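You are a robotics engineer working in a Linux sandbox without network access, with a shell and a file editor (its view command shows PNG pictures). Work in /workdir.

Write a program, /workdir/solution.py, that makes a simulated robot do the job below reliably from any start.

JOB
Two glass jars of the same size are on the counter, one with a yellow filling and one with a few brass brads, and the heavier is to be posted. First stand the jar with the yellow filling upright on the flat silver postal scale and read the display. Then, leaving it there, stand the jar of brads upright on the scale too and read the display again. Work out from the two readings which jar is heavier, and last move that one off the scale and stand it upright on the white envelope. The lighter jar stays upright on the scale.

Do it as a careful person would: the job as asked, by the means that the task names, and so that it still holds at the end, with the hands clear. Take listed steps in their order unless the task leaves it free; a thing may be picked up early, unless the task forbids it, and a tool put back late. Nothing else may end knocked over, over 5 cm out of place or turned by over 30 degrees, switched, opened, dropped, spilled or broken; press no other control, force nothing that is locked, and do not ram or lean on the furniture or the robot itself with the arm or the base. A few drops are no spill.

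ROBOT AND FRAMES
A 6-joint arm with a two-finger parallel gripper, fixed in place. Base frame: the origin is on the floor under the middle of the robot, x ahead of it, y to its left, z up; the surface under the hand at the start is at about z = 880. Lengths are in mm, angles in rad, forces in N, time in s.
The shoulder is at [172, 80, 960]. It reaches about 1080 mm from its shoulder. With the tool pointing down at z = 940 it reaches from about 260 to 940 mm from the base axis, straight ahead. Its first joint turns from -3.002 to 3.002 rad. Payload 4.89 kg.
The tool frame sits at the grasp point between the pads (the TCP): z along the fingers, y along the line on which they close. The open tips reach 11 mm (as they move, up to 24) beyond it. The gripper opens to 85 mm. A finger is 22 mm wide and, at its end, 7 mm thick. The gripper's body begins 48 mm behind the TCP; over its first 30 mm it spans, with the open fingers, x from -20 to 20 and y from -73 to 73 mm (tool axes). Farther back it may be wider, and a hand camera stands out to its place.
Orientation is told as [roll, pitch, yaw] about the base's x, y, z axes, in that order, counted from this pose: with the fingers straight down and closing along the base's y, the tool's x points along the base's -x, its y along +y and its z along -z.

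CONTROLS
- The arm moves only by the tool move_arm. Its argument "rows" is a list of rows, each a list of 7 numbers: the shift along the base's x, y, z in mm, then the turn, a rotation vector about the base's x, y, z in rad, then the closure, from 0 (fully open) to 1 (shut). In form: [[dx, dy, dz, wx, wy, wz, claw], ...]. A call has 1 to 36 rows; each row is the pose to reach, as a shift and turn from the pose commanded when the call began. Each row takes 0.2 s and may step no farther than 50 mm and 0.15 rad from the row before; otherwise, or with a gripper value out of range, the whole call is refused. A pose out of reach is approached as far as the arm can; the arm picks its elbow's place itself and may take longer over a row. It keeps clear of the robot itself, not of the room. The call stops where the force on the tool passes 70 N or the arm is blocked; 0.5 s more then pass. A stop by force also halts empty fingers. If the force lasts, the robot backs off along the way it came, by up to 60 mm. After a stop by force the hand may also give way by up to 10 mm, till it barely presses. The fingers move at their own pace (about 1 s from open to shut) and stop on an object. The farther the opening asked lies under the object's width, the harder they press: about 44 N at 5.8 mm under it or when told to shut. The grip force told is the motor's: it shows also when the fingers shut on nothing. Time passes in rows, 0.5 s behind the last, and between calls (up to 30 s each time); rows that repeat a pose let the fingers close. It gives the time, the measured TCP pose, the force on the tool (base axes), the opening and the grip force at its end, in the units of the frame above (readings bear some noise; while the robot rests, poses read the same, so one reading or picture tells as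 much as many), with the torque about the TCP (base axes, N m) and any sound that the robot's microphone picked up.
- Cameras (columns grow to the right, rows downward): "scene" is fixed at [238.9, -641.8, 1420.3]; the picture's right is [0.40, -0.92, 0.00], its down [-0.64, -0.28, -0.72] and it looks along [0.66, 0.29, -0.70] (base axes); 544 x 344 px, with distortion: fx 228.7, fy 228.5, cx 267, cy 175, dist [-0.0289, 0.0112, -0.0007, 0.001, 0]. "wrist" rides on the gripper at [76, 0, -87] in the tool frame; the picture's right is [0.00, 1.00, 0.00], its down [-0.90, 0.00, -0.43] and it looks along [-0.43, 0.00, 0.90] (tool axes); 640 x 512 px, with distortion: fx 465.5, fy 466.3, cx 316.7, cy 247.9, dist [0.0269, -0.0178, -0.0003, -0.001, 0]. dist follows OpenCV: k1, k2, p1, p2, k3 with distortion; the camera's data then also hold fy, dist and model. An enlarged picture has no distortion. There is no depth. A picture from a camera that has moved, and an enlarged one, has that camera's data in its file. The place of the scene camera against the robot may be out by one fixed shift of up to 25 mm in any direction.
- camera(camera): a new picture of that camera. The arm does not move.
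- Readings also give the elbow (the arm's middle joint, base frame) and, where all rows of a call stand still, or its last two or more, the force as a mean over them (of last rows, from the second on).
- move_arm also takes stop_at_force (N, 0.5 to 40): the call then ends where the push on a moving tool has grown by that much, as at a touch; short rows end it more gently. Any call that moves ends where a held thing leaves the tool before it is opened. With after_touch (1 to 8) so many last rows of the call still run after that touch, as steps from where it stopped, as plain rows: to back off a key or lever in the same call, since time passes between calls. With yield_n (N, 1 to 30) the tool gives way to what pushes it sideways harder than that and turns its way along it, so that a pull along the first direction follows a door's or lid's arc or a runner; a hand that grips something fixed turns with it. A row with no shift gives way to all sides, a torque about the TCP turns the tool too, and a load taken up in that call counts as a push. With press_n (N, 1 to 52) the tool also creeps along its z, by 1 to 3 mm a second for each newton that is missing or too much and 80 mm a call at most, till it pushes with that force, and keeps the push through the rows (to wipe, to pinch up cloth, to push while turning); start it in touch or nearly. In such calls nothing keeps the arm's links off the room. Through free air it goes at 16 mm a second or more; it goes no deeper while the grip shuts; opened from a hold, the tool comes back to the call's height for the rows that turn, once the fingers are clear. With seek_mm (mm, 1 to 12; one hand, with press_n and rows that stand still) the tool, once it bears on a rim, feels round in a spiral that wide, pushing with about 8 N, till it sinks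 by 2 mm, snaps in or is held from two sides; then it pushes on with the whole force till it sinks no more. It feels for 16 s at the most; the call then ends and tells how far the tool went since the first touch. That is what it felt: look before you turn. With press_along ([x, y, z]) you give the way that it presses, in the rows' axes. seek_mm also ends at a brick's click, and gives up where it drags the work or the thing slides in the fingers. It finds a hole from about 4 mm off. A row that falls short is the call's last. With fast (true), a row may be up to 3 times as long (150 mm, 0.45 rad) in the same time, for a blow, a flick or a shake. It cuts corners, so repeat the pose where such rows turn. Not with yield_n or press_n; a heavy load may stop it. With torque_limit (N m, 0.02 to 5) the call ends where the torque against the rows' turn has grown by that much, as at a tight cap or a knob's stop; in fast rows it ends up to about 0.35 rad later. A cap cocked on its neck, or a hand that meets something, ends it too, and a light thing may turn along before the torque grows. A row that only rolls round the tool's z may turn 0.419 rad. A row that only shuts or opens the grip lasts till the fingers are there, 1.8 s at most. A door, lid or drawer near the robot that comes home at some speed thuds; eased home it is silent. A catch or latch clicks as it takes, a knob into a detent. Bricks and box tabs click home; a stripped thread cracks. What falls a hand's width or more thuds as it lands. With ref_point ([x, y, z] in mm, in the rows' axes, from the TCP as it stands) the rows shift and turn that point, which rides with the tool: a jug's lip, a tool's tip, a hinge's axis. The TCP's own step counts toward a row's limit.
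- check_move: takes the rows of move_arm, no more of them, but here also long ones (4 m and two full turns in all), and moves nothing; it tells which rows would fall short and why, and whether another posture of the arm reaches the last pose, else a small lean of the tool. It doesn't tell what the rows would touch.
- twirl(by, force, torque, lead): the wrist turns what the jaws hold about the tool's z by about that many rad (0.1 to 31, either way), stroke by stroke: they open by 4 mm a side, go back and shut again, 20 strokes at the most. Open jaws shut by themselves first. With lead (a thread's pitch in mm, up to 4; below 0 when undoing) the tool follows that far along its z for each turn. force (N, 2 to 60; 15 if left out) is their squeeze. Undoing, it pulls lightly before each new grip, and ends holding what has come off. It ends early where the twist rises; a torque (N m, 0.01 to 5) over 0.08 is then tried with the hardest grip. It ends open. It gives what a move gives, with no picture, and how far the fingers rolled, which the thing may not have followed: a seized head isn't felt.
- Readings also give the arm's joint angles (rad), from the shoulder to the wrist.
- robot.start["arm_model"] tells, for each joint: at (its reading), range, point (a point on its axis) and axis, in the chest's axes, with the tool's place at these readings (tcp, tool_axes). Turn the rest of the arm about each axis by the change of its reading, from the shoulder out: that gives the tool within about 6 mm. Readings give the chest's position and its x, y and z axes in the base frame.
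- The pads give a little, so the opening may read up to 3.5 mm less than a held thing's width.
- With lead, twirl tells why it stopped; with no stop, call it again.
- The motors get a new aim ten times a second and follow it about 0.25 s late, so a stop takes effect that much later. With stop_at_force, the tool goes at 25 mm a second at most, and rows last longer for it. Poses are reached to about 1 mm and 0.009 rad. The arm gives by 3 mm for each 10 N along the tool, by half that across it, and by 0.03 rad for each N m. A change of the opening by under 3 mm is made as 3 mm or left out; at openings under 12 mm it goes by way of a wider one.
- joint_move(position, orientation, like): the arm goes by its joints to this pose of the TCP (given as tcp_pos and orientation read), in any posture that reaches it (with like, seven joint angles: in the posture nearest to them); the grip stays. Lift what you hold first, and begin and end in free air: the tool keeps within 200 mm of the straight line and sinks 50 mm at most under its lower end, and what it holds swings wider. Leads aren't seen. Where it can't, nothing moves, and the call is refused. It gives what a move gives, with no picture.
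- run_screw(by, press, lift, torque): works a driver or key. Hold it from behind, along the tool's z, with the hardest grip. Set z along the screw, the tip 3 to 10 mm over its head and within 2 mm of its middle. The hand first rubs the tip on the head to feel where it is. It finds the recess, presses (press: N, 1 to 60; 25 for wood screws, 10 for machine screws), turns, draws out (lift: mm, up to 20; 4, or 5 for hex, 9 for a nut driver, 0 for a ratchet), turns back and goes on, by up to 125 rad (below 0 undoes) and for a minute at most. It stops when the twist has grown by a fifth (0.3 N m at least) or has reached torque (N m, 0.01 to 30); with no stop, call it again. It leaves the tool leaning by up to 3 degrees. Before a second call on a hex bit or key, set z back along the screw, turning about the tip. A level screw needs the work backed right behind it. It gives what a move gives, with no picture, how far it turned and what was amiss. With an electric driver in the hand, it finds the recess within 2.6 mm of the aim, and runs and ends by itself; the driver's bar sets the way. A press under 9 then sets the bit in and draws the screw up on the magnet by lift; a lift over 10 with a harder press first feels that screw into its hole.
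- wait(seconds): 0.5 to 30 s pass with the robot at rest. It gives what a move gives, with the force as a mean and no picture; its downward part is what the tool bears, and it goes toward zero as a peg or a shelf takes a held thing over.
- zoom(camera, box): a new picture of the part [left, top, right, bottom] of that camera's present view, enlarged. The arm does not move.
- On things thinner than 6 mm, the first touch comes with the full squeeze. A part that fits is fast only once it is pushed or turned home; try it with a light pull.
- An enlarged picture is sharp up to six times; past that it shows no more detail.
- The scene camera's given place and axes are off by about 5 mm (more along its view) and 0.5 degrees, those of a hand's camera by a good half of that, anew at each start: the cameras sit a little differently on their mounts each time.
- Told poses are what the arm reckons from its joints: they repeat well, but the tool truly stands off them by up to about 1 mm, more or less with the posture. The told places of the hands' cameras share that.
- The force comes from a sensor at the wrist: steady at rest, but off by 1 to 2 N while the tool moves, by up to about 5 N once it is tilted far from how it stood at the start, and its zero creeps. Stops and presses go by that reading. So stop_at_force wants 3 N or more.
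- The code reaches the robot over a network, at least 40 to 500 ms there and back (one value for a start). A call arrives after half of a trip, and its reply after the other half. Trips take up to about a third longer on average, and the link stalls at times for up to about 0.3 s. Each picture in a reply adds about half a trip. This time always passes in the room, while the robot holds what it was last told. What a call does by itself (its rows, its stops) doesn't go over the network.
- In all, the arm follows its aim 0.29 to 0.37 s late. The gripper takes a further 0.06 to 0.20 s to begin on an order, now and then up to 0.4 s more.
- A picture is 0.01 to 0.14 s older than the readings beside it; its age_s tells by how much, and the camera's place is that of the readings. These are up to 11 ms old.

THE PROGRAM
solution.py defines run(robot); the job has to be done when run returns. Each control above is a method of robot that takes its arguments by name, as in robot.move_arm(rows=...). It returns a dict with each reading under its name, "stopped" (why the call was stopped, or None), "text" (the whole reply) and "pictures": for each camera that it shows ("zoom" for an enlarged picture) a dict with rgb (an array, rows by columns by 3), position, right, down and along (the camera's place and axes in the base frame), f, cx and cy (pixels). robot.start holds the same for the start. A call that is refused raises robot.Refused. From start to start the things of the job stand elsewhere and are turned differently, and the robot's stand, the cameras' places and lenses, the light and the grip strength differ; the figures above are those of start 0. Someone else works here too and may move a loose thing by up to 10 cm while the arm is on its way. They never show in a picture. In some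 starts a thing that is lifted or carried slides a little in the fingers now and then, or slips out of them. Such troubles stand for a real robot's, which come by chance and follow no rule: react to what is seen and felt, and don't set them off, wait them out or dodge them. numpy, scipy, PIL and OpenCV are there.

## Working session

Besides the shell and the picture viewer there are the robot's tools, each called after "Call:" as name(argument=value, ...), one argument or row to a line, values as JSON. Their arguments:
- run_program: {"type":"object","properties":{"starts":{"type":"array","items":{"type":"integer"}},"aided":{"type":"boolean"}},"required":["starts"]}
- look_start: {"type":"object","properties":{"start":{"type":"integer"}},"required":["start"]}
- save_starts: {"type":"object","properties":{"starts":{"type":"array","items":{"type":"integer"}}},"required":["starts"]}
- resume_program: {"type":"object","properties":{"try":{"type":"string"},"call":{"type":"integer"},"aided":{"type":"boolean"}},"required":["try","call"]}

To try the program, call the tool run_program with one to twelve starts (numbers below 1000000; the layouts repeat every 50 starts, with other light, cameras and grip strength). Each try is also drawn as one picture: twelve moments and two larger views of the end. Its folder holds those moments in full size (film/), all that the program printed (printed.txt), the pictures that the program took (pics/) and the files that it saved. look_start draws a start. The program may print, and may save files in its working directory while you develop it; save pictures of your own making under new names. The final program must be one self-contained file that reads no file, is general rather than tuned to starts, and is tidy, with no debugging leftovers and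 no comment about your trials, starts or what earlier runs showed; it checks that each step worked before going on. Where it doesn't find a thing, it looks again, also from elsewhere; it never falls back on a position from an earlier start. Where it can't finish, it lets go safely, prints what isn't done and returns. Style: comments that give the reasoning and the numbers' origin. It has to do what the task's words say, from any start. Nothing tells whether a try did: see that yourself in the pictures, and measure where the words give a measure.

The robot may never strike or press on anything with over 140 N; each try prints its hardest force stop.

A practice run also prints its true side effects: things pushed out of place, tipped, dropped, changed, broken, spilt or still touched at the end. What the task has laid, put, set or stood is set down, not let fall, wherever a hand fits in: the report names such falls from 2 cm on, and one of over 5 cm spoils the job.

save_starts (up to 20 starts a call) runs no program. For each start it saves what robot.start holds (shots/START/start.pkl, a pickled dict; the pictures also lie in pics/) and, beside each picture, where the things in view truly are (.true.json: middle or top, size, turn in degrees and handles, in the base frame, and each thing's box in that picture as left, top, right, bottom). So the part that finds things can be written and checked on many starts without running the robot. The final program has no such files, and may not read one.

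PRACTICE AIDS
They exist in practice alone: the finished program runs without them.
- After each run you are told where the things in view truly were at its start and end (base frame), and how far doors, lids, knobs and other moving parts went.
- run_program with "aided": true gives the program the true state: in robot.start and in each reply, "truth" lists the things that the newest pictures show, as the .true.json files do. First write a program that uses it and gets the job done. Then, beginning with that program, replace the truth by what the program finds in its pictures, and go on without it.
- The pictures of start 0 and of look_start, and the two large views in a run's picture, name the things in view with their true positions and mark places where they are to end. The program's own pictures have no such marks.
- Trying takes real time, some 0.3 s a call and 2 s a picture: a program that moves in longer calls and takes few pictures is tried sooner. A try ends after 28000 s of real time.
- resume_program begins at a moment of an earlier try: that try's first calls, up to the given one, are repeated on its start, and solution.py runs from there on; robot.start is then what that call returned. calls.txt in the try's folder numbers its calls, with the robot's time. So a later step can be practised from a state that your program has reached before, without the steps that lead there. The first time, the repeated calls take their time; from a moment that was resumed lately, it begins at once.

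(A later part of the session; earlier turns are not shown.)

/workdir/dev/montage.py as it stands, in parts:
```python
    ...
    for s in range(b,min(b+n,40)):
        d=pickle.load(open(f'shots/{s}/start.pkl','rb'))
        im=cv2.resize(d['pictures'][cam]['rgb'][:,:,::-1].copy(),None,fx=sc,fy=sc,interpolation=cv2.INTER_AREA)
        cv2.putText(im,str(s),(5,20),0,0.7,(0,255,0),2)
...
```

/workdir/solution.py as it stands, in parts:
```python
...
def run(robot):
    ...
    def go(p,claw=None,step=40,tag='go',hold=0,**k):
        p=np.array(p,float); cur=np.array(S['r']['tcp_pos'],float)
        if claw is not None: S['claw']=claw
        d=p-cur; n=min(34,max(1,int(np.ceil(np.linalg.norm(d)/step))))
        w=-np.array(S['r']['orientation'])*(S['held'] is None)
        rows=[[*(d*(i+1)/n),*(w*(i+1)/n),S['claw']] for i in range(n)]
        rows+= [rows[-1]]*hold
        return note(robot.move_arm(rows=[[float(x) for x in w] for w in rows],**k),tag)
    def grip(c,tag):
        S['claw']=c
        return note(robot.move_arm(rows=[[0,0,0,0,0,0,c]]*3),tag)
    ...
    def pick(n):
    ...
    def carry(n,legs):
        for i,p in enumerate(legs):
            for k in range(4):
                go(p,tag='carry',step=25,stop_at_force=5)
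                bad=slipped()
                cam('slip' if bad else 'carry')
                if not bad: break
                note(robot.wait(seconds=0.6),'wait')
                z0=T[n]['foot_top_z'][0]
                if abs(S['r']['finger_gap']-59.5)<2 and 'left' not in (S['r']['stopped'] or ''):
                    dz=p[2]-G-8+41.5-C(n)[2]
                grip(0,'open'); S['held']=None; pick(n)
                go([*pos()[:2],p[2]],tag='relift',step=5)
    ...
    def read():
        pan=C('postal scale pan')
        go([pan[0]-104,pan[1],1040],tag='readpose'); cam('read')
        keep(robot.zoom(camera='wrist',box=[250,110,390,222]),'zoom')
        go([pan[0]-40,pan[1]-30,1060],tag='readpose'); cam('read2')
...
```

```bash
cd /workdir; cat > dev/ev.py <<'E'
import sys,re
for d in sys.argv[1:]:
    print('==',d); prev=None; pl=''
    for l in open(d+'/log.txt'):
        l=l.replace('array','').replace('stopped in','').strip()
        m=re.search(r"rel', \(\[(.*?)\]\), (\S+)\)",l)
        rel=[float(x) for x in m.group(1).split(',')] if m else None
        tag=l.split()[0]
        ev='MOVED' in l or 'left' in l or not l.endswith('[]') or ('row' in l and tag not in('lower',))
        if rel and prev and tag!='open' and max(abs(a-b) for a,b in zip(rel,prev))>2.2: ev=True
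        if m and float(m.group(2))>0: ev=True
        if ev: print('   .',pl[:150]); print('   >',l[:200])
        prev=rel if tag!='open' else None; pl=l
E
python3 dev/ev.py runs/007_start{0,1,2,3}
```

```text
== runs/007_start0
   . shut 214.8 [548.7, -249.4, 943.5] F [0.36, 0.4, 0.16] gap 64.0 42.2   []
   > lift 216.5 [548.6, -249.4, 951.7] F [0.55, 0.64, -2.45] gap 63.7 41.8  ('rel', ([ 0.4, -0.6, -4.7]), 1) []
   . lift 216.5 [548.6, -249.4, 951.7] F [0.55, 0.64, -2.45] gap 63.7 41.8  ('rel', ([ 0.4, -0.6, -4.7]), 1) []
   > relift 217.7 [548.6, -249.4, 952.1] F [0.6, 0.4, -2.5] gap 63.7 42.0  ('rel', ([ 0.4,  0.4, -4.1]), 1) []
   . carry 218.6 [552.1, -245.3, 951.9] F [0.2, 0.6, -3.0] gap 63.7 42.4  ('rel', ([ 0.9,  0.3, -3.9]), 0) []
   > wait 220.0 [552.1, -245.3, 952.0] F [0.23, 0.53, -2.97] gap 63.7 41.4  ('rel', ([ 0.9,  0.3, -4. ]), 1) []
   . lift 319.4 [552.4, -373.7, 933.9] F [0.41, 0.13, -3.01] gap 63.7 42.0  ('rel', ([-0.4, -0.3, -3.9]), 0) []
   > relift 321.7 [552.1, -373.7, 951.8] F [0.2, -0.1, -3.5] gap 59.2 42.5  ('rel', ([ -0.1,  -0.3, -22.8]), 0) []
   . carry 322.6 [551.8, -375.0, 951.8] F [-0.2, 0.4, -2.9] gap 59.2 42.2  ('rel', ([  0.2,   0. , -22.8]), 0) []
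   > carry 324.2 [551.7, -375.2, 944.2] F [0.5, -0.1, -0.1] gap 59.2 42.6  row 1: the force on the tool changed by as much a ('rel', ([  0.3,   0.2, -22.2]), 0) []
   . relift 385.9 [550.9, -374.6, 936.3] F [0.8, 0.2, -3.5] gap 63.4 41.4  ('rel', ([ 0.1, -0.4, -4.3]), 0) []
   > carry 395.0 [527.1, -583.9, 935.2] F [0.0, 0.3, -2.7] gap 58.2 43.6  ('rel', ([-0.1, -0.1, -8.2]), 0) []
== runs/007_start1
   . lift 49.4 [420.3, -459.8, 934.5] F [-0.15, 0.1, -1.79] gap 62.7 30.1  ('rel', ([-0.3, -0.2, -4.5]), 0) []
   > carry 54.8 [520.5, -432.8, 934.2] F [0.6, 0.7, 0.1] gap 59.6 31.5  row 5: the force on the tool changed by as much a ('rel', ([ -7.5,  -0.2, -12.2]), 0) []
   . relift 69.9 [513.1, -433.9, 934.0] F [0.0, -0.2, -2.0] gap 60.8 31.5  ('rel', ([-0.1, -0.1, -6. ]), 0) []
   > carry 72.0 [540.1, -427.0, 934.9] F [0.7, 0.2, 0.1] gap 59.6 31.7  row 2: the force on the tool changed by as much a ('rel', ([ -7.1,   0. , -12.9]), 0) []
== runs/007_start2
   . lift 46.5 [420.5, -409.9, 933.9] F [-0.14, 0.32, -1.12] gap 63.2 31.0  ('rel', ([-0.5, -0.1, -4.9]), 0) []
   > carry 49.7 [471.2, -396.3, 934.3] F [0.9, 0.8, 0.8] gap 59.7 31.3  row 3: the force on the tool changed by as much a ('rel', ([ -8.2,  -0.7, -12.3]), 0) []
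   . relift 63.9 [463.0, -397.1, 933.9] F [0.04, 0.38, -1.29] gap 63.6 30.1  ('rel', ([ 1. ,  0.1, -4.9]), 0) []
   > carry 67.5 [527.2, -380.6, 934.4] F [1.2, 1.5, 1.2] gap 59.7 31.3  row 4: the force on the tool changed by as much a ('rel', ([ -8.2,  -0.4, -12.4]), 0) []
   . relift 81.7 [518.9, -381.0, 934.3] F [0.1, 0.4, -1.2] gap 63.2 29.9  ('rel', ([ 0.1,  0. , -4.3]), 0) []
   > carry 84.4 [552.2, -374.9, 934.5] F [-0.2, -0.4, 0.5] gap 59.7 31.8  ('rel', ([ -7.2,  -0.1, -12.5]), 0) []
   . carry 85.9 [552.0, -375.5, 952.0] F [0.4, 0.1, -0.9] gap 59.7 31.6  ('rel', ([ -8. ,  -0.5, -13. ]), 0) []
   > carry 91.7 [551.0, -257.7, 952.5] F [0.7, 1.9, 1.2] gap 59.7 31.1  row 6: the force on the tool changed by as much a ('rel', ([ -7. ,  -0.3, -12.5]), 0) []
== runs/007_start3
```

```bash
cd /workdir; sed -i 's/G=46/G=52/' solution.py; python3 - <<'E'
s=open('solution.py').read()
s=s.replace("                grip(0,'open'); S['held']=None; pick(n)","                go(pos()-[0,0,30],tag='setdown',step=2,stop_at_force=3.5)\n                grip(0,'open'); S['held']=None; pick(n)")
open('solution.py','w').write(s)
E
```

```text
(no output)
```

Call:
run_program(
  starts=[0,1,2,4,5,6],
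  aided=true,
)

```text
start 0: the program ran to its end; ended at 648 s after 443 calls; force stops 0; side effects: jar brads tipped; brass brad tipped; brass brad tipped; brass brad tipped; jar bells tipped; jar brads is still touched; picture: runs/008_start0/film.png
truly, at the start (base frame, mm): bell jar middle [550.0, -410.0, 921.0], turned 90.0 degrees; postal scale pan top [588.0, -245.0, 898.0], turned -90.0 degrees; brad jar middle [420.0, -410.0, 921.0], turned 90.0 degrees; envelope middle [527.0, -584.0, 881.0], turned 68.0 degrees; lid middle [420.0, -410.0, 959.0], turned 90.0 degrees; lid middle [550.0, -410.0, 959.0], turned 90.0 degrees; postal scale tare button middle [484.0, -300.0, 899.0], slid to -0.0 (shut 0.0, open 2.0); brass brad middle [415.0, -397.0, 892.0], turned 1.0 degrees; brass brad middle [429.0, -400.0, 892.0], turned -56.0 degrees; brass brad middle [407.0, -408.0, 892.0], turned -77.0 degrees; brass brad middle [420.0, -410.0, 892.0], turned 76.0 degrees; brass brad middle [411.0, -420.0, 892.0], turned 28.0 degrees; postal scale middle [570.0, -245.0, 889.0], turned -90.0 degrees; wax pellet middle [656.0, -391.0, 888.0], turned 55.0 degrees; card sleeve middle [420.0, -50.0, 883.0], turned 180.0 degrees; wax pellet middle [656.0, -415.0, 888.0], turned 108.0 degrees
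truly, at the end (base frame, mm): bell jar middle [595.0, -412.0, 910.0], turned 171.0 degrees; postal scale pan top [588.0, -244.0, 898.0], turned -90.0 degrees; brad jar middle [506.0, -521.0, 1100.0], turned -18.0 degrees; envelope middle [527.0, -584.0, 881.0], turned 68.0 degrees; lid middle [506.0, -559.0, 1096.0], turned -17.0 degrees; brass brad middle [501.0, -534.0, 1079.0], turned 110.0 degrees; brass brad middle [511.0, -516.0, 1084.0], turned -56.0 degrees; brass brad middle [503.0, -533.0, 1084.0], turned -120.0 degrees; brass brad middle [502.0, -517.0, 1077.0], turned -8.0 degrees; brass brad middle [500.0, -515.0, 1078.0], turned 85.0 degrees; brass brad middle [510.0, -526.0, 1082.0], turned 89.0 degrees; brass brad middle [507.0, -502.0, 1083.0], turned 90.0 degrees; badge press lever middle [610.0, -740.0, 1154.0], turned to -0.0 degrees (shut 0.0, open 55.0); lid middle [590.0, -450.0, 910.0], turned 171.0 degrees; wax pellet middle [661.0, -446.0, 888.0], turned 55.0 degrees; badge press ram middle [630.0, -740.0, 967.0], slid to -0.0 (shut 0.0, open 29.0)
truly, parts that move: postal scale tare button slides from 0 (shut) to 2 (open) mm: -0 at the start, -0 to -0 on the way, -0 at the end; badge press lever turns from 0 (shut) to 55 (open) degrees: -0 at the start, -0 to -0 on the way, -0 at the end; wax warmer power switch slides from 0 (shut) to 14 (open) mm: 0 at the start, 0 to 0 on the way, 0 at the end; badge press ram slides from 0 (shut) to 29 (open) mm: -0 at the start, -0 to -0 on the way, -0 at the end; shavings tray slides from 0 (shut) to 60 (open) mm: 0 at the start, 0 to 0 on the way, 0 at the end; bag sealer arm turns from 0 (shut) to 24 (open) degrees: -0 at the start, -0 to -0 on the way, -0 at the end

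start 1: the program ran to its end; ended at 141 s after 103 calls; force stops 0; side effects: none; picture: runs/008_start1/film.png
truly, at the start (base frame, mm): bell jar middle [550.0, -460.0, 921.0], turned 90.0 degrees; postal scale pan top [588.0, -295.0, 898.0], turned -90.0 degrees; brad jar middle [420.0, -460.0, 921.0], turned 90.0 degrees; envelope middle [529.0, -584.0, 881.0], turned 86.0 degrees; bag sealer arm middle [625.0, -40.0, 1027.0], turned to -0.0 degrees (shut 0.0, open 24.0); bag sealer middle [650.0, -103.0, 924.0], turned -90.0 degrees; card sleeve middle [420.0, -100.0, 883.0], turned -180.0 degrees; postal scale middle [570.0, -295.0, 889.0], turned -90.0 degrees; price labeller print button middle [484.0, 78.0, 923.0], slid to -0.0 (shut 0.0, open 3.0); postal scale tare button middle [484.0, -350.0, 899.0], slid to -0.0 (shut 0.0, open 2.0); price labeller six dollar button middle [448.0, 72.0, 923.0], slid to -0.0 (shut 0.0, open 3.0); coloured pencil middle [812.0, -202.0, 957.0], turned 174.0 degrees; price labeller five dollar button middle [448.0, 104.0, 923.0], slid to -0.0 (shut 0.0, open 3.0); price labeller middle [500.0, 153.0, 925.0], turned -90.0 degrees; coloured pencil middle [832.0, -229.0, 958.0], turned -66.0 degrees; coloured pencil middle [846.0, -198.0, 957.0], turned 54.0 degrees
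truly, at the end (base frame, mm): bell jar middle [623.0, -295.0, 939.0], turned 90.0 degrees; postal scale pan top [588.0, -295.0, 898.0], turned -90.0 degrees; brad jar middle [529.0, -584.0, 924.0], turned 93.0 degrees; envelope middle [529.0, -584.0, 881.0], turned 86.0 degrees; lid middle [529.0, -584.0, 961.0], turned 93.0 degrees; brass brad middle [524.0, -572.0, 894.0], turned 4.0 degrees; brass brad middle [538.0, -574.0, 894.0], turned -52.0 degrees; brass brad middle [514.0, -583.0, 894.0], turned -61.0 degrees; brass brad middle [522.0, -595.0, 894.0], turned 32.0 degrees; wax warmer power switch middle [664.0, -561.0, 902.0], slid to 0.0 (shut 0.0, open 14.0); wax pellet middle [656.0, -489.0, 888.0], turned 51.0 degrees; badge press lever middle [610.0, -790.0, 1154.0], turned to -0.0 degrees (shut 0.0, open 55.0); wax pellet middle [656.0, -465.0, 888.0], turned 108.0 degrees; postal scale tare button middle [484.0, -350.0, 899.0], slid to -0.0 (shut 0.0, open 2.0); wax pellet middle [656.0, -441.0, 888.0], turned 55.0 degrees; lid middle [623.0, -295.0, 977.0], turned 90.0 degrees
truly, parts that move: bag sealer arm turns from 0 (shut) to 24 (open) degrees: -0 at the start, -0 to -0 on the way, -0 at the end; price labeller print button slides from 0 (shut) to 3 (open) mm: -0 at the start, -0 to -0 on the way, -0 at the end; postal scale tare button slides from 0 (shut) to 2 (open) mm: -0 at the start, -0 to -0 on the way, -0 at the end; price labeller six dollar button slides from 0 (shut) to 3 (open) mm: -0 at the start, -0 to -0 on the way, -0 at the end; price labeller five dollar button slides from 0 (shut) to 3 (open) mm: -0 at the start, -0 to -0 on the way, -0 at the end; wax warmer power switch slides from 0 (shut) to 14 (open) mm: 0 at the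 start, 0 to 0 on the way, 0 at the end; badge press lever turns from 0 (shut) to 55 (open) degrees: -0 at the start, -0 to -0 on the way, -0 at the end; badge press ram slides from 0 (shut) to 29 (open) mm: -0 at the start, -0 to -0 on the way, -0 at the end

start 2: the program ran to its end; ended at 150 s after 117 calls; force stops 0; side effects: none; picture: runs/008_start2/film.png
truly, at the start (base frame, mm): bell jar middle [550.0, -410.0, 921.0], turned 90.0 degrees; postal scale pan top [588.0, -245.0, 898.0], turned -90.0 degrees; brad jar middle [420.0, -410.0, 921.0], turned 90.0 degrees; envelope middle [511.0, -567.0, 881.0], turned 24.0 degrees; postal scale middle [570.0, -245.0, 889.0], turned -90.0 degrees; lid middle [550.0, -410.0, 959.0], turned 90.0 degrees; postal scale tare button middle [484.0, -300.0, 899.0], slid to -0.0 (shut 0.0, open 2.0); bag sealer arm middle [625.0, 10.0, 1027.0], turned to -0.0 degrees (shut 0.0, open 24.0); lid middle [420.0, -410.0, 959.0], turned 90.0 degrees; wax pellet middle [656.0, -391.0, 888.0], turned 55.0 degrees; pencil sharpener middle [790.0, -300.0, 934.0], turned -90.0 degrees; wax pellet middle [684.0, -391.0, 888.0], turned 55.0 degrees; wax pellet middle [656.0, -415.0, 888.0], turned 108.0 degrees; shavings tray middle [778.0, -300.0, 900.0], slid to 0.0 (shut 0.0, open 60.0); wax dish middle [670.0, -415.0, 886.0], turned -90.0 degrees; wax pellet middle [684.0, -415.0, 888.0], turned 117.0 degrees
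truly, at the end (base frame, mm): bell jar middle [624.0, -246.0, 939.0], turned 95.0 degrees; postal scale pan top [588.0, -245.0, 898.0], turned -90.0 degrees; brad jar middle [511.0, -567.0, 924.0], turned 102.0 degrees; envelope middle [511.0, -567.0, 881.0], turned 24.0 degrees; lid middle [511.0, -567.0, 961.0], turned 102.0 degrees; brass brad middle [504.0, -555.0, 894.0], turned 12.0 degrees; brass brad middle [518.0, -556.0, 894.0], turned -44.0 degrees; brass brad middle [497.0, -567.0, 894.0], turned -65.0 degrees; brass brad middle [504.0, -578.0, 894.0], turned 40.0 degrees; badge press lever middle [610.0, -740.0, 1154.0], turned to -0.0 degrees (shut 0.0, open 55.0); wax warmer power switch middle [664.0, -511.0, 902.0], slid to 0.0 (shut 0.0, open 14.0); wax pellet middle [656.0, -439.0, 888.0], turned 51.0 degrees; wax pellet middle [656.0, -415.0, 888.0], turned 108.0 degrees; postal scale tare button middle [484.0, -300.0, 899.0], slid to -0.0 (shut 0.0, open 2.0); wax pellet middle [656.0, -391.0, 888.0], turned 55.0 degrees; badge press ram middle [630.0, -740.0, 967.0], slid to -0.0 (shut 0.0, open 29.0)
truly, parts that move: postal scale tare button slides from 0 (shut) to 2 (open) mm: -0 at the start, -0 to -0 on the way, -0 at the end; bag sealer arm turns from 0 (shut) to 24 (open) degrees: -0 at the start, -0 to -0 on the way, -0 at the end; shavings tray slides from 0 (shut) to 60 (open) mm: 0 at the start, 0 to 0 on the way, 0 at the end; badge press lever turns from 0 (shut) to 55 (open) degrees: -0 at the start, -0 to -0 on the way, -0 at the end; wax warmer power switch slides from 0 (shut) to 14 (open) mm: 0 at the start, 0 to 0 on the way, 0 at the end; badge press ram slides from 0 (shut) to 29 (open) mm: -0 at the start, -0 to -0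 on the way, -0 at the end; badge die tray slides from 0 (shut) to 125 (open) mm: 0 at the start, 0 to 0 on the way, 0 at the end

start 4: the program ran to its end; ended at 108 s after 75 calls; force stops 0; side effects: none; picture: runs/008_start4/film.png
truly, at the start (base frame, mm): bell jar middle [500.0, -510.0, 921.0], turned 90.0 degrees; postal scale pan top [538.0, -345.0, 898.0], turned -90.0 degrees; brad jar middle [370.0, -510.0, 921.0], turned 90.0 degrees; envelope middle [453.0, -674.0, 881.0], turned -106.0 degrees; lid middle [370.0, -510.0, 959.0], turned 90.0 degrees; brass brad middle [357.0, -508.0, 892.0], turned -77.0 degrees; brass brad middle [365.0, -497.0, 892.0], turned 1.0 degrees; brass brad middle [361.0, -520.0, 892.0], turned 28.0 degrees; brass brad middle [370.0, -510.0, 892.0], turned 76.0 degrees; brass brad middle [379.0, -500.0, 892.0], turned -56.0 degrees; brass brad middle [375.0, -523.0, 892.0], turned 47.0 degrees; brass brad middle [383.0, -512.0, 892.0], turned 61.0 degrees; postal scale tare button middle [434.0, -400.0, 899.0], slid to -0.0 (shut 0.0, open 2.0); lid middle [500.0, -510.0, 959.0], turned 90.0 degrees; postal scale middle [520.0, -345.0, 889.0], turned -90.0 degrees; card sleeve middle [370.0, -150.0, 883.0], turned 180.0 degrees
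truly, at the end (base frame, mm): bell jar middle [574.0, -344.0, 939.0], turned 90.0 degrees; brad jar middle [454.0, -674.0, 924.0], turned 86.0 degrees; envelope middle [453.0, -674.0, 881.0], turned -106.0 degrees; lid middle [454.0, -674.0, 961.0], turned 86.0 degrees; brass brad middle [450.0, -661.0, 894.0], turned -3.0 degrees; brass brad middle [441.0, -671.0, 894.0], turned -81.0 degrees; brass brad middle [463.0, -664.0, 894.0], turned -60.0 degrees; brass brad middle [444.0, -684.0, 894.0], turned 24.0 degrees; wax warmer power switch middle [614.0, -611.0, 902.0], slid to 0.0 (shut 0.0, open 14.0); wax pellet middle [606.0, -539.0, 888.0], turned 51.0 degrees; wax pellet middle [606.0, -515.0, 888.0], turned 108.0 degrees; postal scale tare button middle [434.0, -400.0, 899.0], slid to -0.0 (shut 0.0, open 2.0); badge press ram middle [580.0, -840.0, 967.0], slid to -0.0 (shut 0.0, open 29.0); wax pellet middle [606.0, -491.0, 888.0], turned 55.0 degrees; wax pellet middle [634.0, -539.0, 888.0], turned 55.0 degrees; wax spoon middle [682.0, -630.0, 937.0], turned -90.0 degrees
truly, parts that move: postal scale tare button slides from 0 (shut) to 2 (open) mm: -0 at the start, -0 to -0 on the way, -0 at the end; wax warmer power switch slides from 0 (shut) to 14 (open) mm: 0 at the start, 0 to 0 on the way, 0 at the end; badge press ram slides from 0 (shut) to 29 (open) mm: -0 at the start, -0 to -0 on the way, -0 at the end; shavings tray slides from 0 (shut) to 60 (open) mm: 0 at the start, 0 to 0 on the way, 0 at the end; bag sealer arm turns from 0 (shut) to 24 (open) degrees: -0 at the start, -0 to -0 on the way, -0 at the end; badge die tray slides from 0 (shut) to 125 (open) mm: 0 at the start, 0 to 0 on the way, 0 at the end

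start 5: the program ran to its end; ended at 110 s after 75 calls; force stops 0; side effects: none; picture: runs/008_start5/film.png
truly, at the start (base frame, mm): bell jar middle [600.0, -460.0, 921.0], turned 90.0 degrees; postal scale pan top [638.0, -295.0, 898.0], turned -90.0 degrees; brad jar middle [470.0, -460.0, 921.0], turned 90.0 degrees; envelope middle [582.0, -637.0, 881.0], turned -78.0 degrees; bag sealer arm middle [675.0, -40.0, 1027.0], turned to -0.0 degrees (shut 0.0, open 24.0); price labeller six dollar button middle [498.0, 72.0, 923.0], slid to -0.0 (shut 0.0, open 3.0); price labeller print button middle [534.0, 78.0, 923.0], slid to -0.0 (shut 0.0, open 3.0); price labeller five dollar button middle [498.0, 104.0, 923.0], slid to -0.0 (shut 0.0, open 3.0); card sleeve middle [470.0, -100.0, 883.0], turned -180.0 degrees; price labeller four dollar button middle [498.0, 136.0, 923.0], slid to -0.0 (shut 0.0, open 3.0); price labeller middle [550.0, 153.0, 925.0], turned -90.0 degrees; price labeller three dollar button middle [498.0, 168.0, 923.0], slid to -0.0 (shut 0.0, open 3.0); price labeller power switch middle [538.0, 167.0, 926.0], slid to 0.0 (shut 0.0, open 14.0); bag sealer middle [700.0, -103.0, 924.0], turned -90.0 degrees; postal scale middle [620.0, -295.0, 889.0], turned -90.0 degrees; postal scale tare button middle [534.0, -350.0, 899.0], slid to -0.0 (shut 0.0, open 2.0)
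truly, at the end (base frame, mm): bell jar middle [674.0, -295.0, 939.0], turned 90.0 degrees; postal scale pan top [638.0, -295.0, 898.0], turned -90.0 degrees; brad jar middle [583.0, -637.0, 924.0], turned 90.0 degrees; envelope middle [582.0, -637.0, 881.0], turned -78.0 degrees; lid middle [583.0, -637.0, 961.0], turned 90.0 degrees; brass brad middle [578.0, -625.0, 894.0], turned 1.0 degrees; brass brad middle [592.0, -627.0, 894.0], turned -56.0 degrees; brass brad middle [570.0, -635.0, 894.0], turned -77.0 degrees; brass brad middle [583.0, -637.0, 894.0], turned 76.0 degrees; brass brad middle [596.0, -640.0, 894.0], turned 61.0 degrees; brass brad middle [574.0, -648.0, 894.0], turned 28.0 degrees; brass brad middle [587.0, -650.0, 894.0], turned 47.0 degrees; wax warmer power switch middle [714.0, -561.0, 902.0], slid to 0.0 (shut 0.0, open 14.0); badge press ram middle [680.0, -790.0, 967.0], slid to -0.0 (shut 0.0, open 29.0); wax pellet middle [706.0, -489.0, 888.0], turned 51.0 degrees; wax spoon middle [783.0, -580.0, 937.0], turned -90.0 degrees
truly, parts that move: bag sealer arm turns from 0 (shut) to 24 (open) degrees: -0 at the start, -0 to -0 on the way, -0 at the end; price labeller six dollar button slides from 0 (shut) to 3 (open) mm: -0 at the start, -0 to -0 on the way, -0 at the end; price labeller print button slides from 0 (shut) to 3 (open) mm: -0 at the start, -0 to -0 on the way, -0 at the end; price labeller five dollar button slides from 0 (shut) to 3 (open) mm: -0 at the start, -0 to -0 on the way, -0 at the end; price labeller four dollar button slides from 0 (shut) to 3 (open) mm: -0 at the start, -0 to -0 on the way, -0 at the end; price labeller three dollar button slides from 0 (shut) to 3 (open) mm: -0 at the start, -0 to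 -0 on the way, -0 at the end; price labeller power switch slides from 0 (shut) to 14 (open) mm: 0 at the start, 0 to 0 on the way, 0 at the end; postal scale tare button slides from 0 (shut) to 2 (open) mm: -0 at the start, -0 to -0 on the way, -0 at the end

start 6: the program ran to its end; ended at 106 s after 75 calls; force stops 0; side effects: none; picture: runs/008_start6/film.png
truly, at the start (base frame, mm): bell jar middle [500.0, -510.0, 921.0], turned 90.0 degrees; postal scale pan top [538.0, -345.0, 898.0], turned -90.0 degrees; brad jar middle [370.0, -510.0, 921.0], turned 90.0 degrees; envelope middle [373.0, -662.0, 881.0], turned 99.0 degrees; lid middle [370.0, -510.0, 959.0], turned 90.0 degrees; brass brad middle [357.0, -507.0, 892.0], turned -77.0 degrees; brass brad middle [361.0, -520.0, 892.0], turned 28.0 degrees; brass brad middle [366.0, -497.0, 892.0], turned 1.0 degrees; brass brad middle [370.0, -510.0, 892.0], turned 76.0 degrees; brass brad middle [375.0, -523.0, 892.0], turned 47.0 degrees
truly, at the end (base frame, mm): bell jar middle [574.0, -345.0, 939.0], turned 90.0 degrees; postal scale pan top [538.0, -345.0, 898.0], turned -90.0 degrees; brad jar middle [373.0, -663.0, 924.0], turned 94.0 degrees; envelope middle [373.0, -662.0, 881.0], turned 99.0 degrees; lid middle [373.0, -663.0, 961.0], turned 94.0 degrees; brass brad middle [368.0, -650.0, 894.0], turned 5.0 degrees; brass brad middle [381.0, -652.0, 894.0], turned -52.0 degrees; brass brad middle [360.0, -661.0, 894.0], turned -73.0 degrees; brass brad middle [365.0, -673.0, 894.0], turned 31.0 degrees; postal scale tare button middle [434.0, -400.0, 899.0], slid to -0.0 (shut 0.0, open 2.0); wax warmer power switch middle [614.0, -611.0, 902.0], slid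 to 0.0 (shut 0.0, open 14.0); wax pellet middle [606.0, -539.0, 888.0], turned 51.0 degrees; wax pellet middle [606.0, -515.0, 888.0], turned 108.0 degrees; wax pellet middle [606.0, -491.0, 888.0], turned 55.0 degrees; badge press ram middle [580.0, -840.0, 967.0], slid to -0.0 (shut 0.0, open 29.0); lid middle [574.0, -345.0, 977.0], turned 90.0 degrees
truly, parts that move: postal scale tare button slides from 0 (shut) to 2 (open) mm: -0 at the start, -0 to -0 on the way, -0 at the end; wax warmer power switch slides from 0 (shut) to 14 (open) mm: 0 at the start, 0 to 0 on the way, 0 at the end; badge press ram slides from 0 (shut) to 29 (open) mm: -0 at the start, -0 to -0 on the way, -0 at the end; counter badge drawer slides from 0 (shut) to 330 (open) mm: 0 at the start, 0 to 0 on the way, 0 at the end; counter mailing drawer slides from 0 (shut) to 330 (open) mm: 0 at the start, 0 to 0 on the way, 0 at the end; bag sealer arm turns from 0 (shut) to 24 (open) degrees: -0 at the start, -0 to -0 on the way, -0 at the end; price labeller print button slides from 0 (shut) to 3 (open) mm: -0 at the start, -0 to -0 on the way, -0 at the end; price labeller six dollar button slides from 0 (shut) to 3 (open) mm: -0 at the start, -0 to -0 on the way, -0 at the end
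```

```bash
cd /workdir; python3 dev/ev.py runs/008_start{1,2,4,5,6} | sed 's/the force on the tool changed by as much a/TOUCH/'; python3 dev/ev.py runs/008_start0 | sed 's/the force on the tool changed by as much a/TOUCH/' | head -22
```

```text
== runs/008_start1
   . lift 49.2 [420.4, -460.2, 939.5] F [-0.19, 0.06, -1.57] gap 59.6 30.9  ('rel', ([ -0.4,   0.2, -10.5]), 0) []
   > carry 53.6 [496.5, -439.2, 940.5] F [1.0, 0.4, -0.3] gap 59.6 31.6  row 4: TOUCH ('rel', ([ -4.5,   0.2, -18.5]), 0) []
   . wait 55.0 [496.0, -439.4, 940.5] F [1.04, 0.72, -0.01] gap 59.6 30.9  ('rel', ([ -5. ,   0.4, -19.5]), 0) []
   > setdown 56.1 [496.0, -439.4, 940.5] F [0.7, 0.3, 0.7] gap 59.6 31.0  row 3: TOUCH ('rel', ([ -5. ,   0.4, -19.5]), 0) []
   . lift 100.1 [552.0, -293.9, 957.5] F [-0.19, 0.12, -1.82] gap 59.6 31.3  ('rel', ([  0. ,  -0.1, -10.5]), 0) []
   > carry 102.6 [551.7, -325.2, 959.0] F [-0.4, -0.5, 3.1] gap 59.6 31.6  row 2: TOUCH ('rel', ([  0.3,   0.2, -20. ]), 0) []
   . wait 104.0 [551.7, -325.1, 959.0] F [-0.24, -0.61, 2.96] gap 59.6 32.1  ('rel', ([  0.3,   0.1, -20. ]), 0) []
   > setdown 105.1 [551.7, -325.1, 959.0] F [0.0, -0.2, 1.2] gap 59.6 31.7  row 3: TOUCH ('rel', ([  0.3,   0.1, -20. ]), 0) []
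== runs/008_start2
   . lift 14.9 [550.3, -410.6, 940.2] F [-0.09, 0.08, -1.29] gap 59.7 31.6  ('rel', ([ -0.3,  -0.4, -11.2]), 0) []
   > carry 17.1 [558.1, -375.0, 940.5] F [-0.7, -0.5, 0.7] gap 59.7 31.5  ('rel', ([ -1.1,   0. , -18.5]), 0) []
   . carry 17.1 [558.1, -375.0, 940.5] F [-0.7, -0.5, 0.7] gap 59.7 31.5  ('rel', ([ -1.1,   0. , -18.5]), 0) []
   > carry 19.4 [558.2, -374.5, 958.8] F [0.0, 0.2, 3.3] gap 52.3 28.4  ('rel', ([ -2.2,  -0.5, -37.8]), 0) []
   . wait 20.6 [558.2, -374.6, 958.8] F [-0.1, 0.17, 3.28] gap 52.3 28.5  ('rel', ([ -2.2,  -0.4, -37.8]), 0) []
   > setdown 21.7 [558.2, -374.6, 959.1] F [0.2, -0.2, 2.3] gap 51.9 28.2  row 3: TOUCH ('rel', ([ -2.2,  -0.4, -38.1]), 0) []
   . carry 40.4 [558.1, -285.4, 957.5] F [0.3, 0.3, -1.3] gap 59.7 31.7  ('rel', ([  0.9,  -0.6, -11.5]), 0) []
   > carry 43.3 [596.3, -260.9, 958.6] F [0.8, 0.5, -0.1] gap 59.7 31.0  row 3: TOUCH ('rel', ([ -3.3,  -0.1, -18.6]), 0) []
   . wait 44.6 [596.3, -261.1, 958.6] F [0.51, 0.59, -0.06] gap 59.7 30.6  ('rel', ([ -3.3,  -0.9, -18.6]), 0) []
   > setdown 45.6 [596.5, -261.9, 958.5] F [0.0, 0.1, 0.8] gap 59.7 31.3  row 2: TOUCH ('rel', ([ -3.5,  -0.1, -18.5]), 0) []
   . lift 79.0 [420.3, -410.2, 940.6] F [0.36, 0.12, -1.32] gap 59.7 32.0  ('rel', ([ -0.3,  -0.8, -11.6]), 0) []
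   > carry 82.5 [478.5, -394.5, 940.6] F [0.8, 1.1, 1.3] gap 59.7 31.1  row 4: TOUCH ('rel', ([ -4.5,  -0.5, -18.6]), 0) []
   . wait 83.8 [478.4, -395.0, 940.8] F [0.69, 0.79, 2.47] gap 59.7 32.0  ('rel', ([ -5.4,   0. , -19.8]), 0) []
   > setdown 84.9 [478.4, -394.9, 940.8] F [0.5, 0.2, 1.4] gap 59.7 31.5  row 3: TOUCH ('rel', ([ -5.4,  -0.1, -19.8]), 0) []
== runs/008_start4
   . carry 90.5 [502.0, -474.3, 941.3] F [0.2, -0.3, -1.4] gap 59.6 21.6  ('rel', ([  1. ,   0.3, -10.3]), 0) []
   > carry 99.6 [453.2, -674.8, 942.2] F [0.3, 0.5, -1.5] gap 59.6 21.5  ('rel', ([  0.8,  -0.2, -14.2]), 0) []
== runs/008_start5
== runs/008_start6
   . carry 56.5 [501.7, -475.6, 957.9] F [-0.2, 0.5, -1.7] gap 59.5 39.0  ('rel', ([  0.3,   0.6, -10.9]), 0) []
   > carry 62.6 [502.4, -344.3, 957.6] F [-0.2, -0.3, -2.1] gap 59.5 38.5  ('rel', ([ -0.4,  -0.7, -13.6]), 0) []
== runs/008_start0
   . lift 15.4 [550.5, -410.4, 939.5] F [-0.84, 0.47, -2.63] gap 59.5 43.4  ('rel', ([ -0.5,  -0.6, -10.5]), 0) []
   > carry 17.9 [556.6, -380.5, 941.5] F [0.2, 0.5, -0.3] gap 60.2 43.4  row 2: TOUCH ('rel', ([ -0.6,  -0.5, -19.5]), 0) []
   . wait 19.3 [556.6, -380.5, 941.5] F [0.33, 0.92, -0.11] gap 60.2 43.4  ('rel', ([ -0.6,  -0.5, -19.5]), 0) []
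   > setdown 20.4 [556.6, -380.5, 941.5] F [0.3, 0.4, -0.2] gap 60.2 43.8  row 2: TOUCH ('rel', ([ -0.6,  -0.5, -19.5]), 0) []
   . lift 96.2 [551.9, -244.8, 958.2] F [0.22, 0.54, -2.24] gap 59.5 42.9  ('rel', ([  0.1,  -0.2, -11.2]), 0) []
   > carry 101.4 [552.1, -343.8, 958.7] F [0.1, 0.5, -0.1] gap 60.2 42.9  row 5: TOUCH ('rel', ([ -1.1,  -0.2, -19.7]), 0) []
   . wait 102.8 [552.1, -343.8, 958.7] F [-0.12, 0.19, -0.43] gap 60.2 42.9  ('rel', ([ -1.1,  -0.2, -19.7]), 0) []
   > setdown 103.9 [552.1, -343.8, 958.7] F [0.3, 0.2, -0.3] gap 60.2 43.2  row 2: TOUCH ('rel', ([ -1.1,  -0.2, -18.7]), 0) []
   . setdown 103.9 [552.1, -343.8, 958.7] F [0.3, 0.2, -0.3] gap 60.2 43.2  row 2: TOUCH ('rel', ([ -1.1,  -0.2, -18.7
   > open 105.6 [552.1, -343.9, 958.7] F [0.11, -0.1, -0.65] gap 85.1 0.3  ('rel', ([ -1.1,  -8.1, -23.7]), 14) []
   . open 105.6 [552.1, -343.9, 958.7] F [0.11, -0.1, -0.65] gap 85.1 0.3  ('rel', ([ -1.1,  -8.1, -23.7]), 14) []
   > MOVED brad jar [ 551. -352.  935.] [ 552. -412.  911.] -9.0 90 during up [551.6, -343.5, 1022.9]
   . up 106.7 [551.6, -343.5, 1022.9] F [0.3, 0.3, -0.8] gap 85.1 0.1   []
   > MOVED brad jar [ 552. -412.  911.] [ 558. -411.  909.] -2.0 90 during above [551.7, -352.1, 1023.1]
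   . above 109.8 [558.7, -412.4, 1006.5] F [0.3, 0.3, -0.6] gap 85.1 0.1   []
   > MOVED brad jar [ 559. -412.  909.] [ 559. -410.  912.] -18.0 95 during down [559.3, -413.1, 942.5]
   . MOVED brad jar [ 559. -412.  909.] [ 559. -410.  912.] -18.0 95 during down [559.3, -413.1, 942.5]
   > down 113.7 [559.3, -413.1, 942.5] F [0.7, 0.6, -2.6] gap 86.4 2.1  row 3: TOUCH  []
   . shut 120.0 [558.9, -412.0, 942.2] F [0.77, 0.5, -2.44] gap 86.4 43.5   []
   > lift 121.7 [558.8, -412.1, 950.8] F [0.16, 0.37, -2.3] gap 86.4 43.6  ('rel', ([ -0.8,   3.1, -29.8]), 95) []
   . lift 121.7 [558.8, -412.1, 950.8] F [0.16, 0.37, -2.3] gap 86.4 43.6  ('rel', ([ -0.8,   3.1, -29.8]), 95) []Traceback (most recent call last):
  File "/workdir/dev/ev.py", line 12, in <module>
    if ev: print('   .',pl[:150]); print('   >',l[:200])
                                   ~~~~~^^^^^^^^^^^^^^^^
BrokenPipeError: [Errno 32] Broken pipe
```

```bash
cd /workdir; cat > dev/data.py <<'E'
import pickle,glob,json,numpy as np,cv2
def load(pat):
    out=[]
    for f in sorted(glob.glob(pat)):
        p=pickle.load(open(f,'rb')); p['file']=f; out.append(p)
    return out
def shots(cam,rng=range(50)):
    out=[]
    for s in rng:
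        p=pickle.load(open(f'shots/{s}/start.pkl','rb'))['pictures'][cam]; T={}
        for c in('scene','wrist'):
            for t in json.load(open(f'shots/{s}/pics/000_{c}.true.json'))['things']:
                t['c']=np.array(t.get('centre',t.get('top'))); T[t['name']]=t
        p['known']=T; p['file']=f'shots/{s}/{cam}'; out.append(p)
    return out
def sheet(ims,cols,w,out='dev/a.png',labels=None):
    L=[];h=int(w*ims[0].shape[0]/ims[0].shape[1])
    for i,im in enumerate(ims):
        if im.ndim==2: im=np.dstack([im]*3)
        im=cv2.resize(np.ascontiguousarray(im[:,:,::-1]).astype(np.uint8),(w,h),interpolation=cv2.INTER_AREA)
        if labels: cv2.putText(im,str(labels[i]),(2,11),0,0.38,(0,160,0),1)
        L.append(im)
    while len(L)%cols: L.append(L[0]*0)
    cv2.imwrite(out,np.vstack([np.hstack(L[i:i+cols]) for i in range(0,len(L),cols)]))
def lab(p): 
    a=p['file'].split('/'); return a[1].replace('_start','s')+' '+a[-1][:7]
E
python3 - <<'E'
import sys; sys.path.insert(0,'dev')
from data import *
P=load('runs/00[78]*/p*_zoom.pkl')
sheet([p['rgb'][::-1,::-1] for p in P],7,200,labels=[lab(p) for p in P])
P=[p for s in (1,2,4,5,6) for t in ('overA','overB','read2','placed') for p in load(f'runs/008_start{s}/p*_{t}.pkl')[-1:]]
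sheet([p['rgb'] for p in P[:16]],4,380,'dev/b.png',labels=[lab(p) for p in P])
E
fc-list | sed 's/:.*//' | xargs -n1 basename | tr '\n' ' ' | cut -c1-600; find / -name '*.ttf' -o -name '*.otf' 2>/dev/null | head
```

```text
basename: missing operand
Try 'basename --help' for more information.
```

View /workdir/dev/a.png

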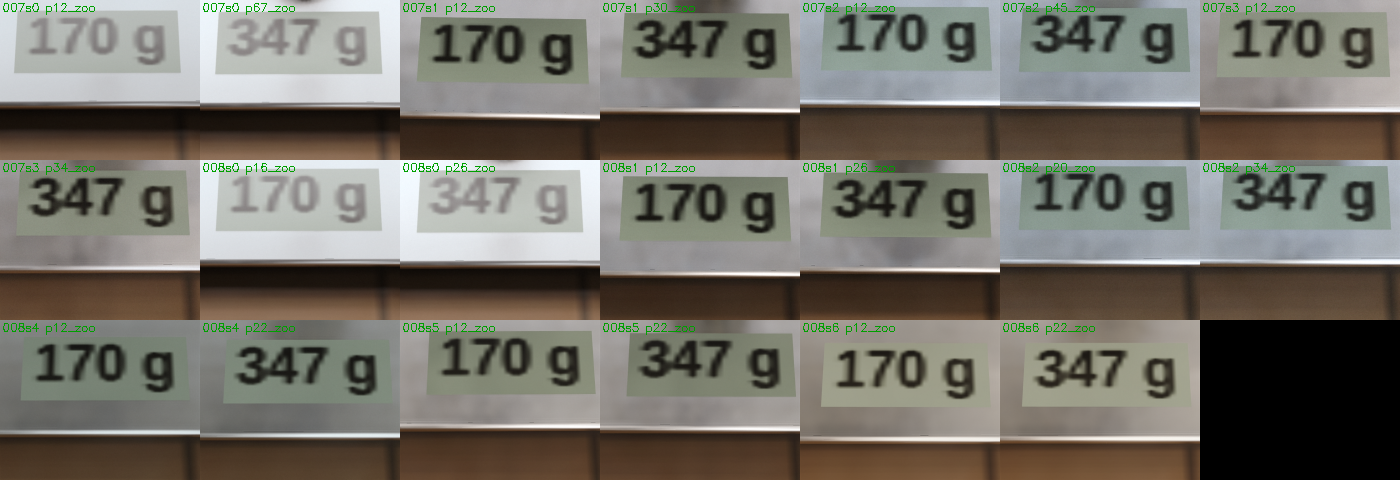

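View /workdir/dev/b.png

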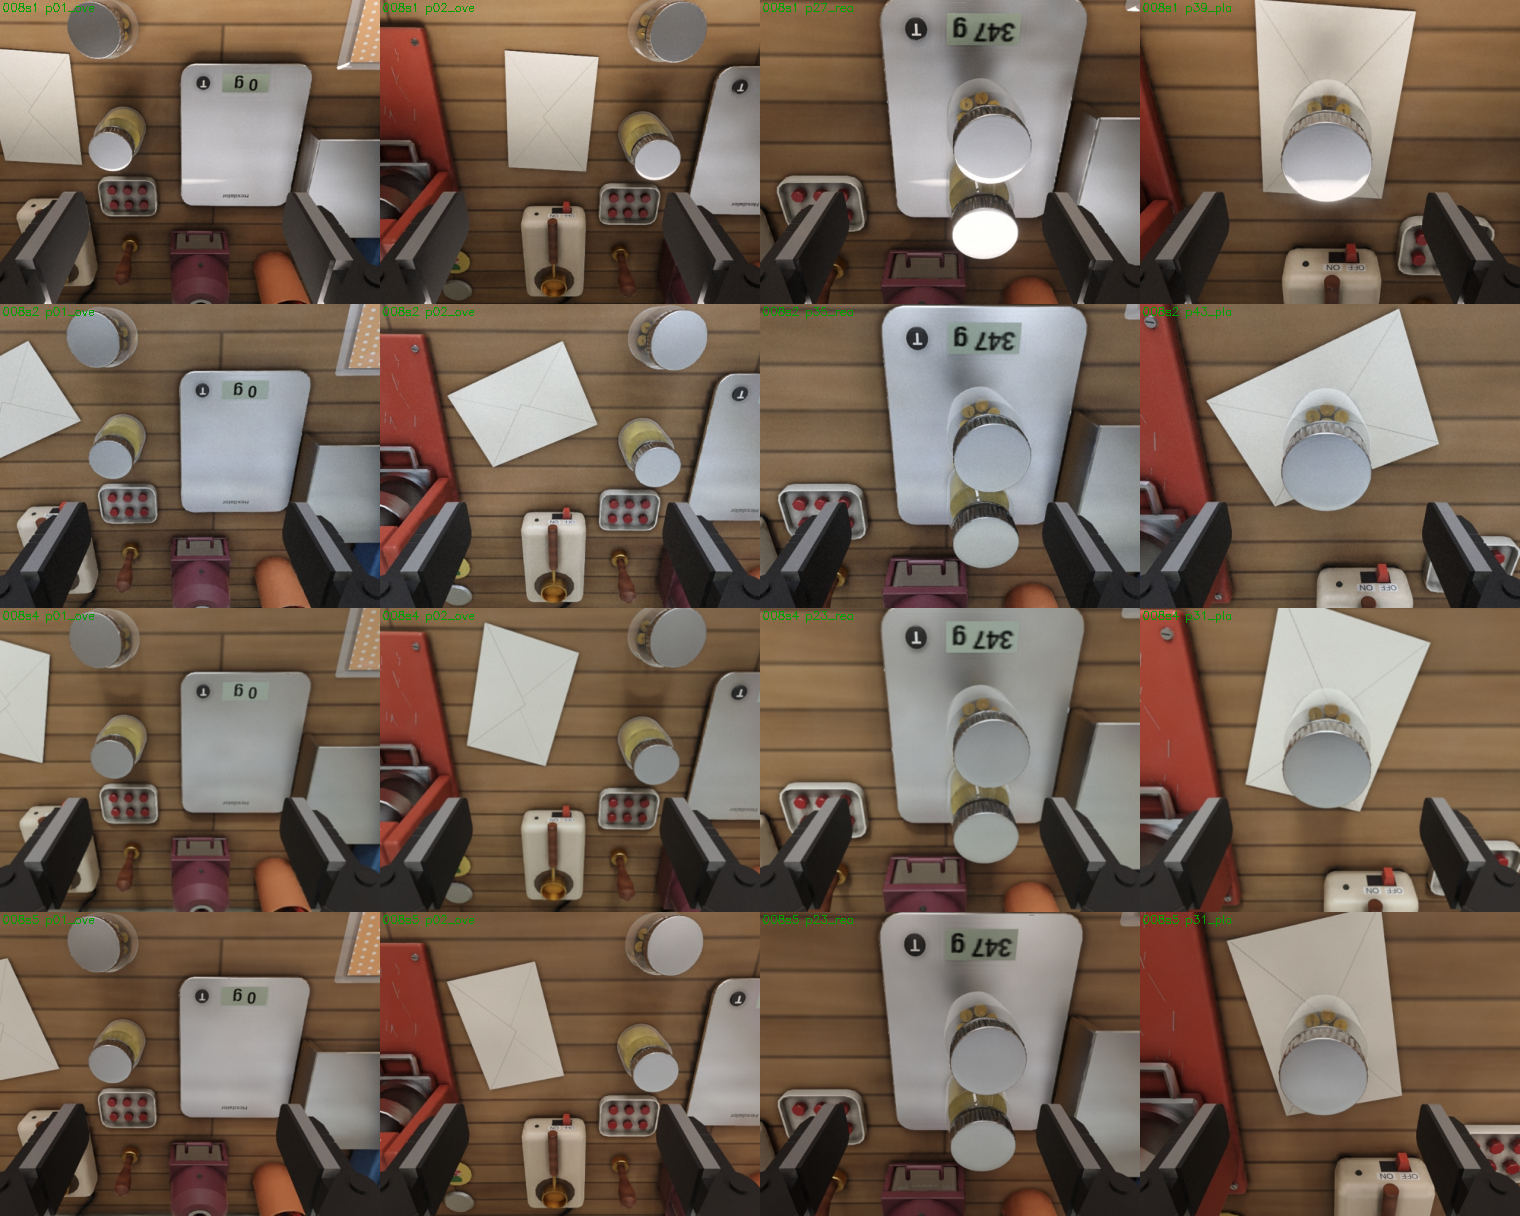

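```bash
cd /workdir; cp solution.py dev/aided1.py; cat > solution.py <<'E'
import numpy as np, pickle
def run(robot):
    T={t['name']:t for t in robot.start['truth']}
    pan=np.array(T['postal scale pan']['top']); S={'r':robot.start}
    def go(p,claw,step=40,**k):
        d=np.array(p,float)-S['r']['tcp_pos']; n=max(1,int(np.ceil(np.linalg.norm(d)/step)))
        S['r']=robot.move_arm(rows=[[*map(float,d*(i+1)/n),0,0,0,claw] for i in range(n)],**k)
    go([*S['r']['tcp_pos'][:2],1170],0)
    go([pan[0]-55,pan[1],1170],0); go([pan[0]-55,pan[1],950],1); go([pan[0]-55,pan[1],900],1,step=3,stop_at_force=3)
    rng=np.random.default_rng(int(abs(robot.start['tcp_pos'][0])))
    z=0
    for i in range(26):
        nz=-rng.uniform(-0.6,2.2)
        S['r']=robot.move_arm(rows=[[0,0,float(nz-z),0,0,0,1]]*2); z=nz
        robot.wait(seconds=1)
        p=robot.zoom(camera='wrist',box=[130,10,510,314])['pictures']['zoom']
        p['known']={'postal scale pan':{'c':pan,'yaw':-90}}
        pickle.dump(p,open('p%02d_press.pkl'%i,'wb'))
    go([pan[0]-55,pan[1],1000],1)
E
```

```text
(no output)
```

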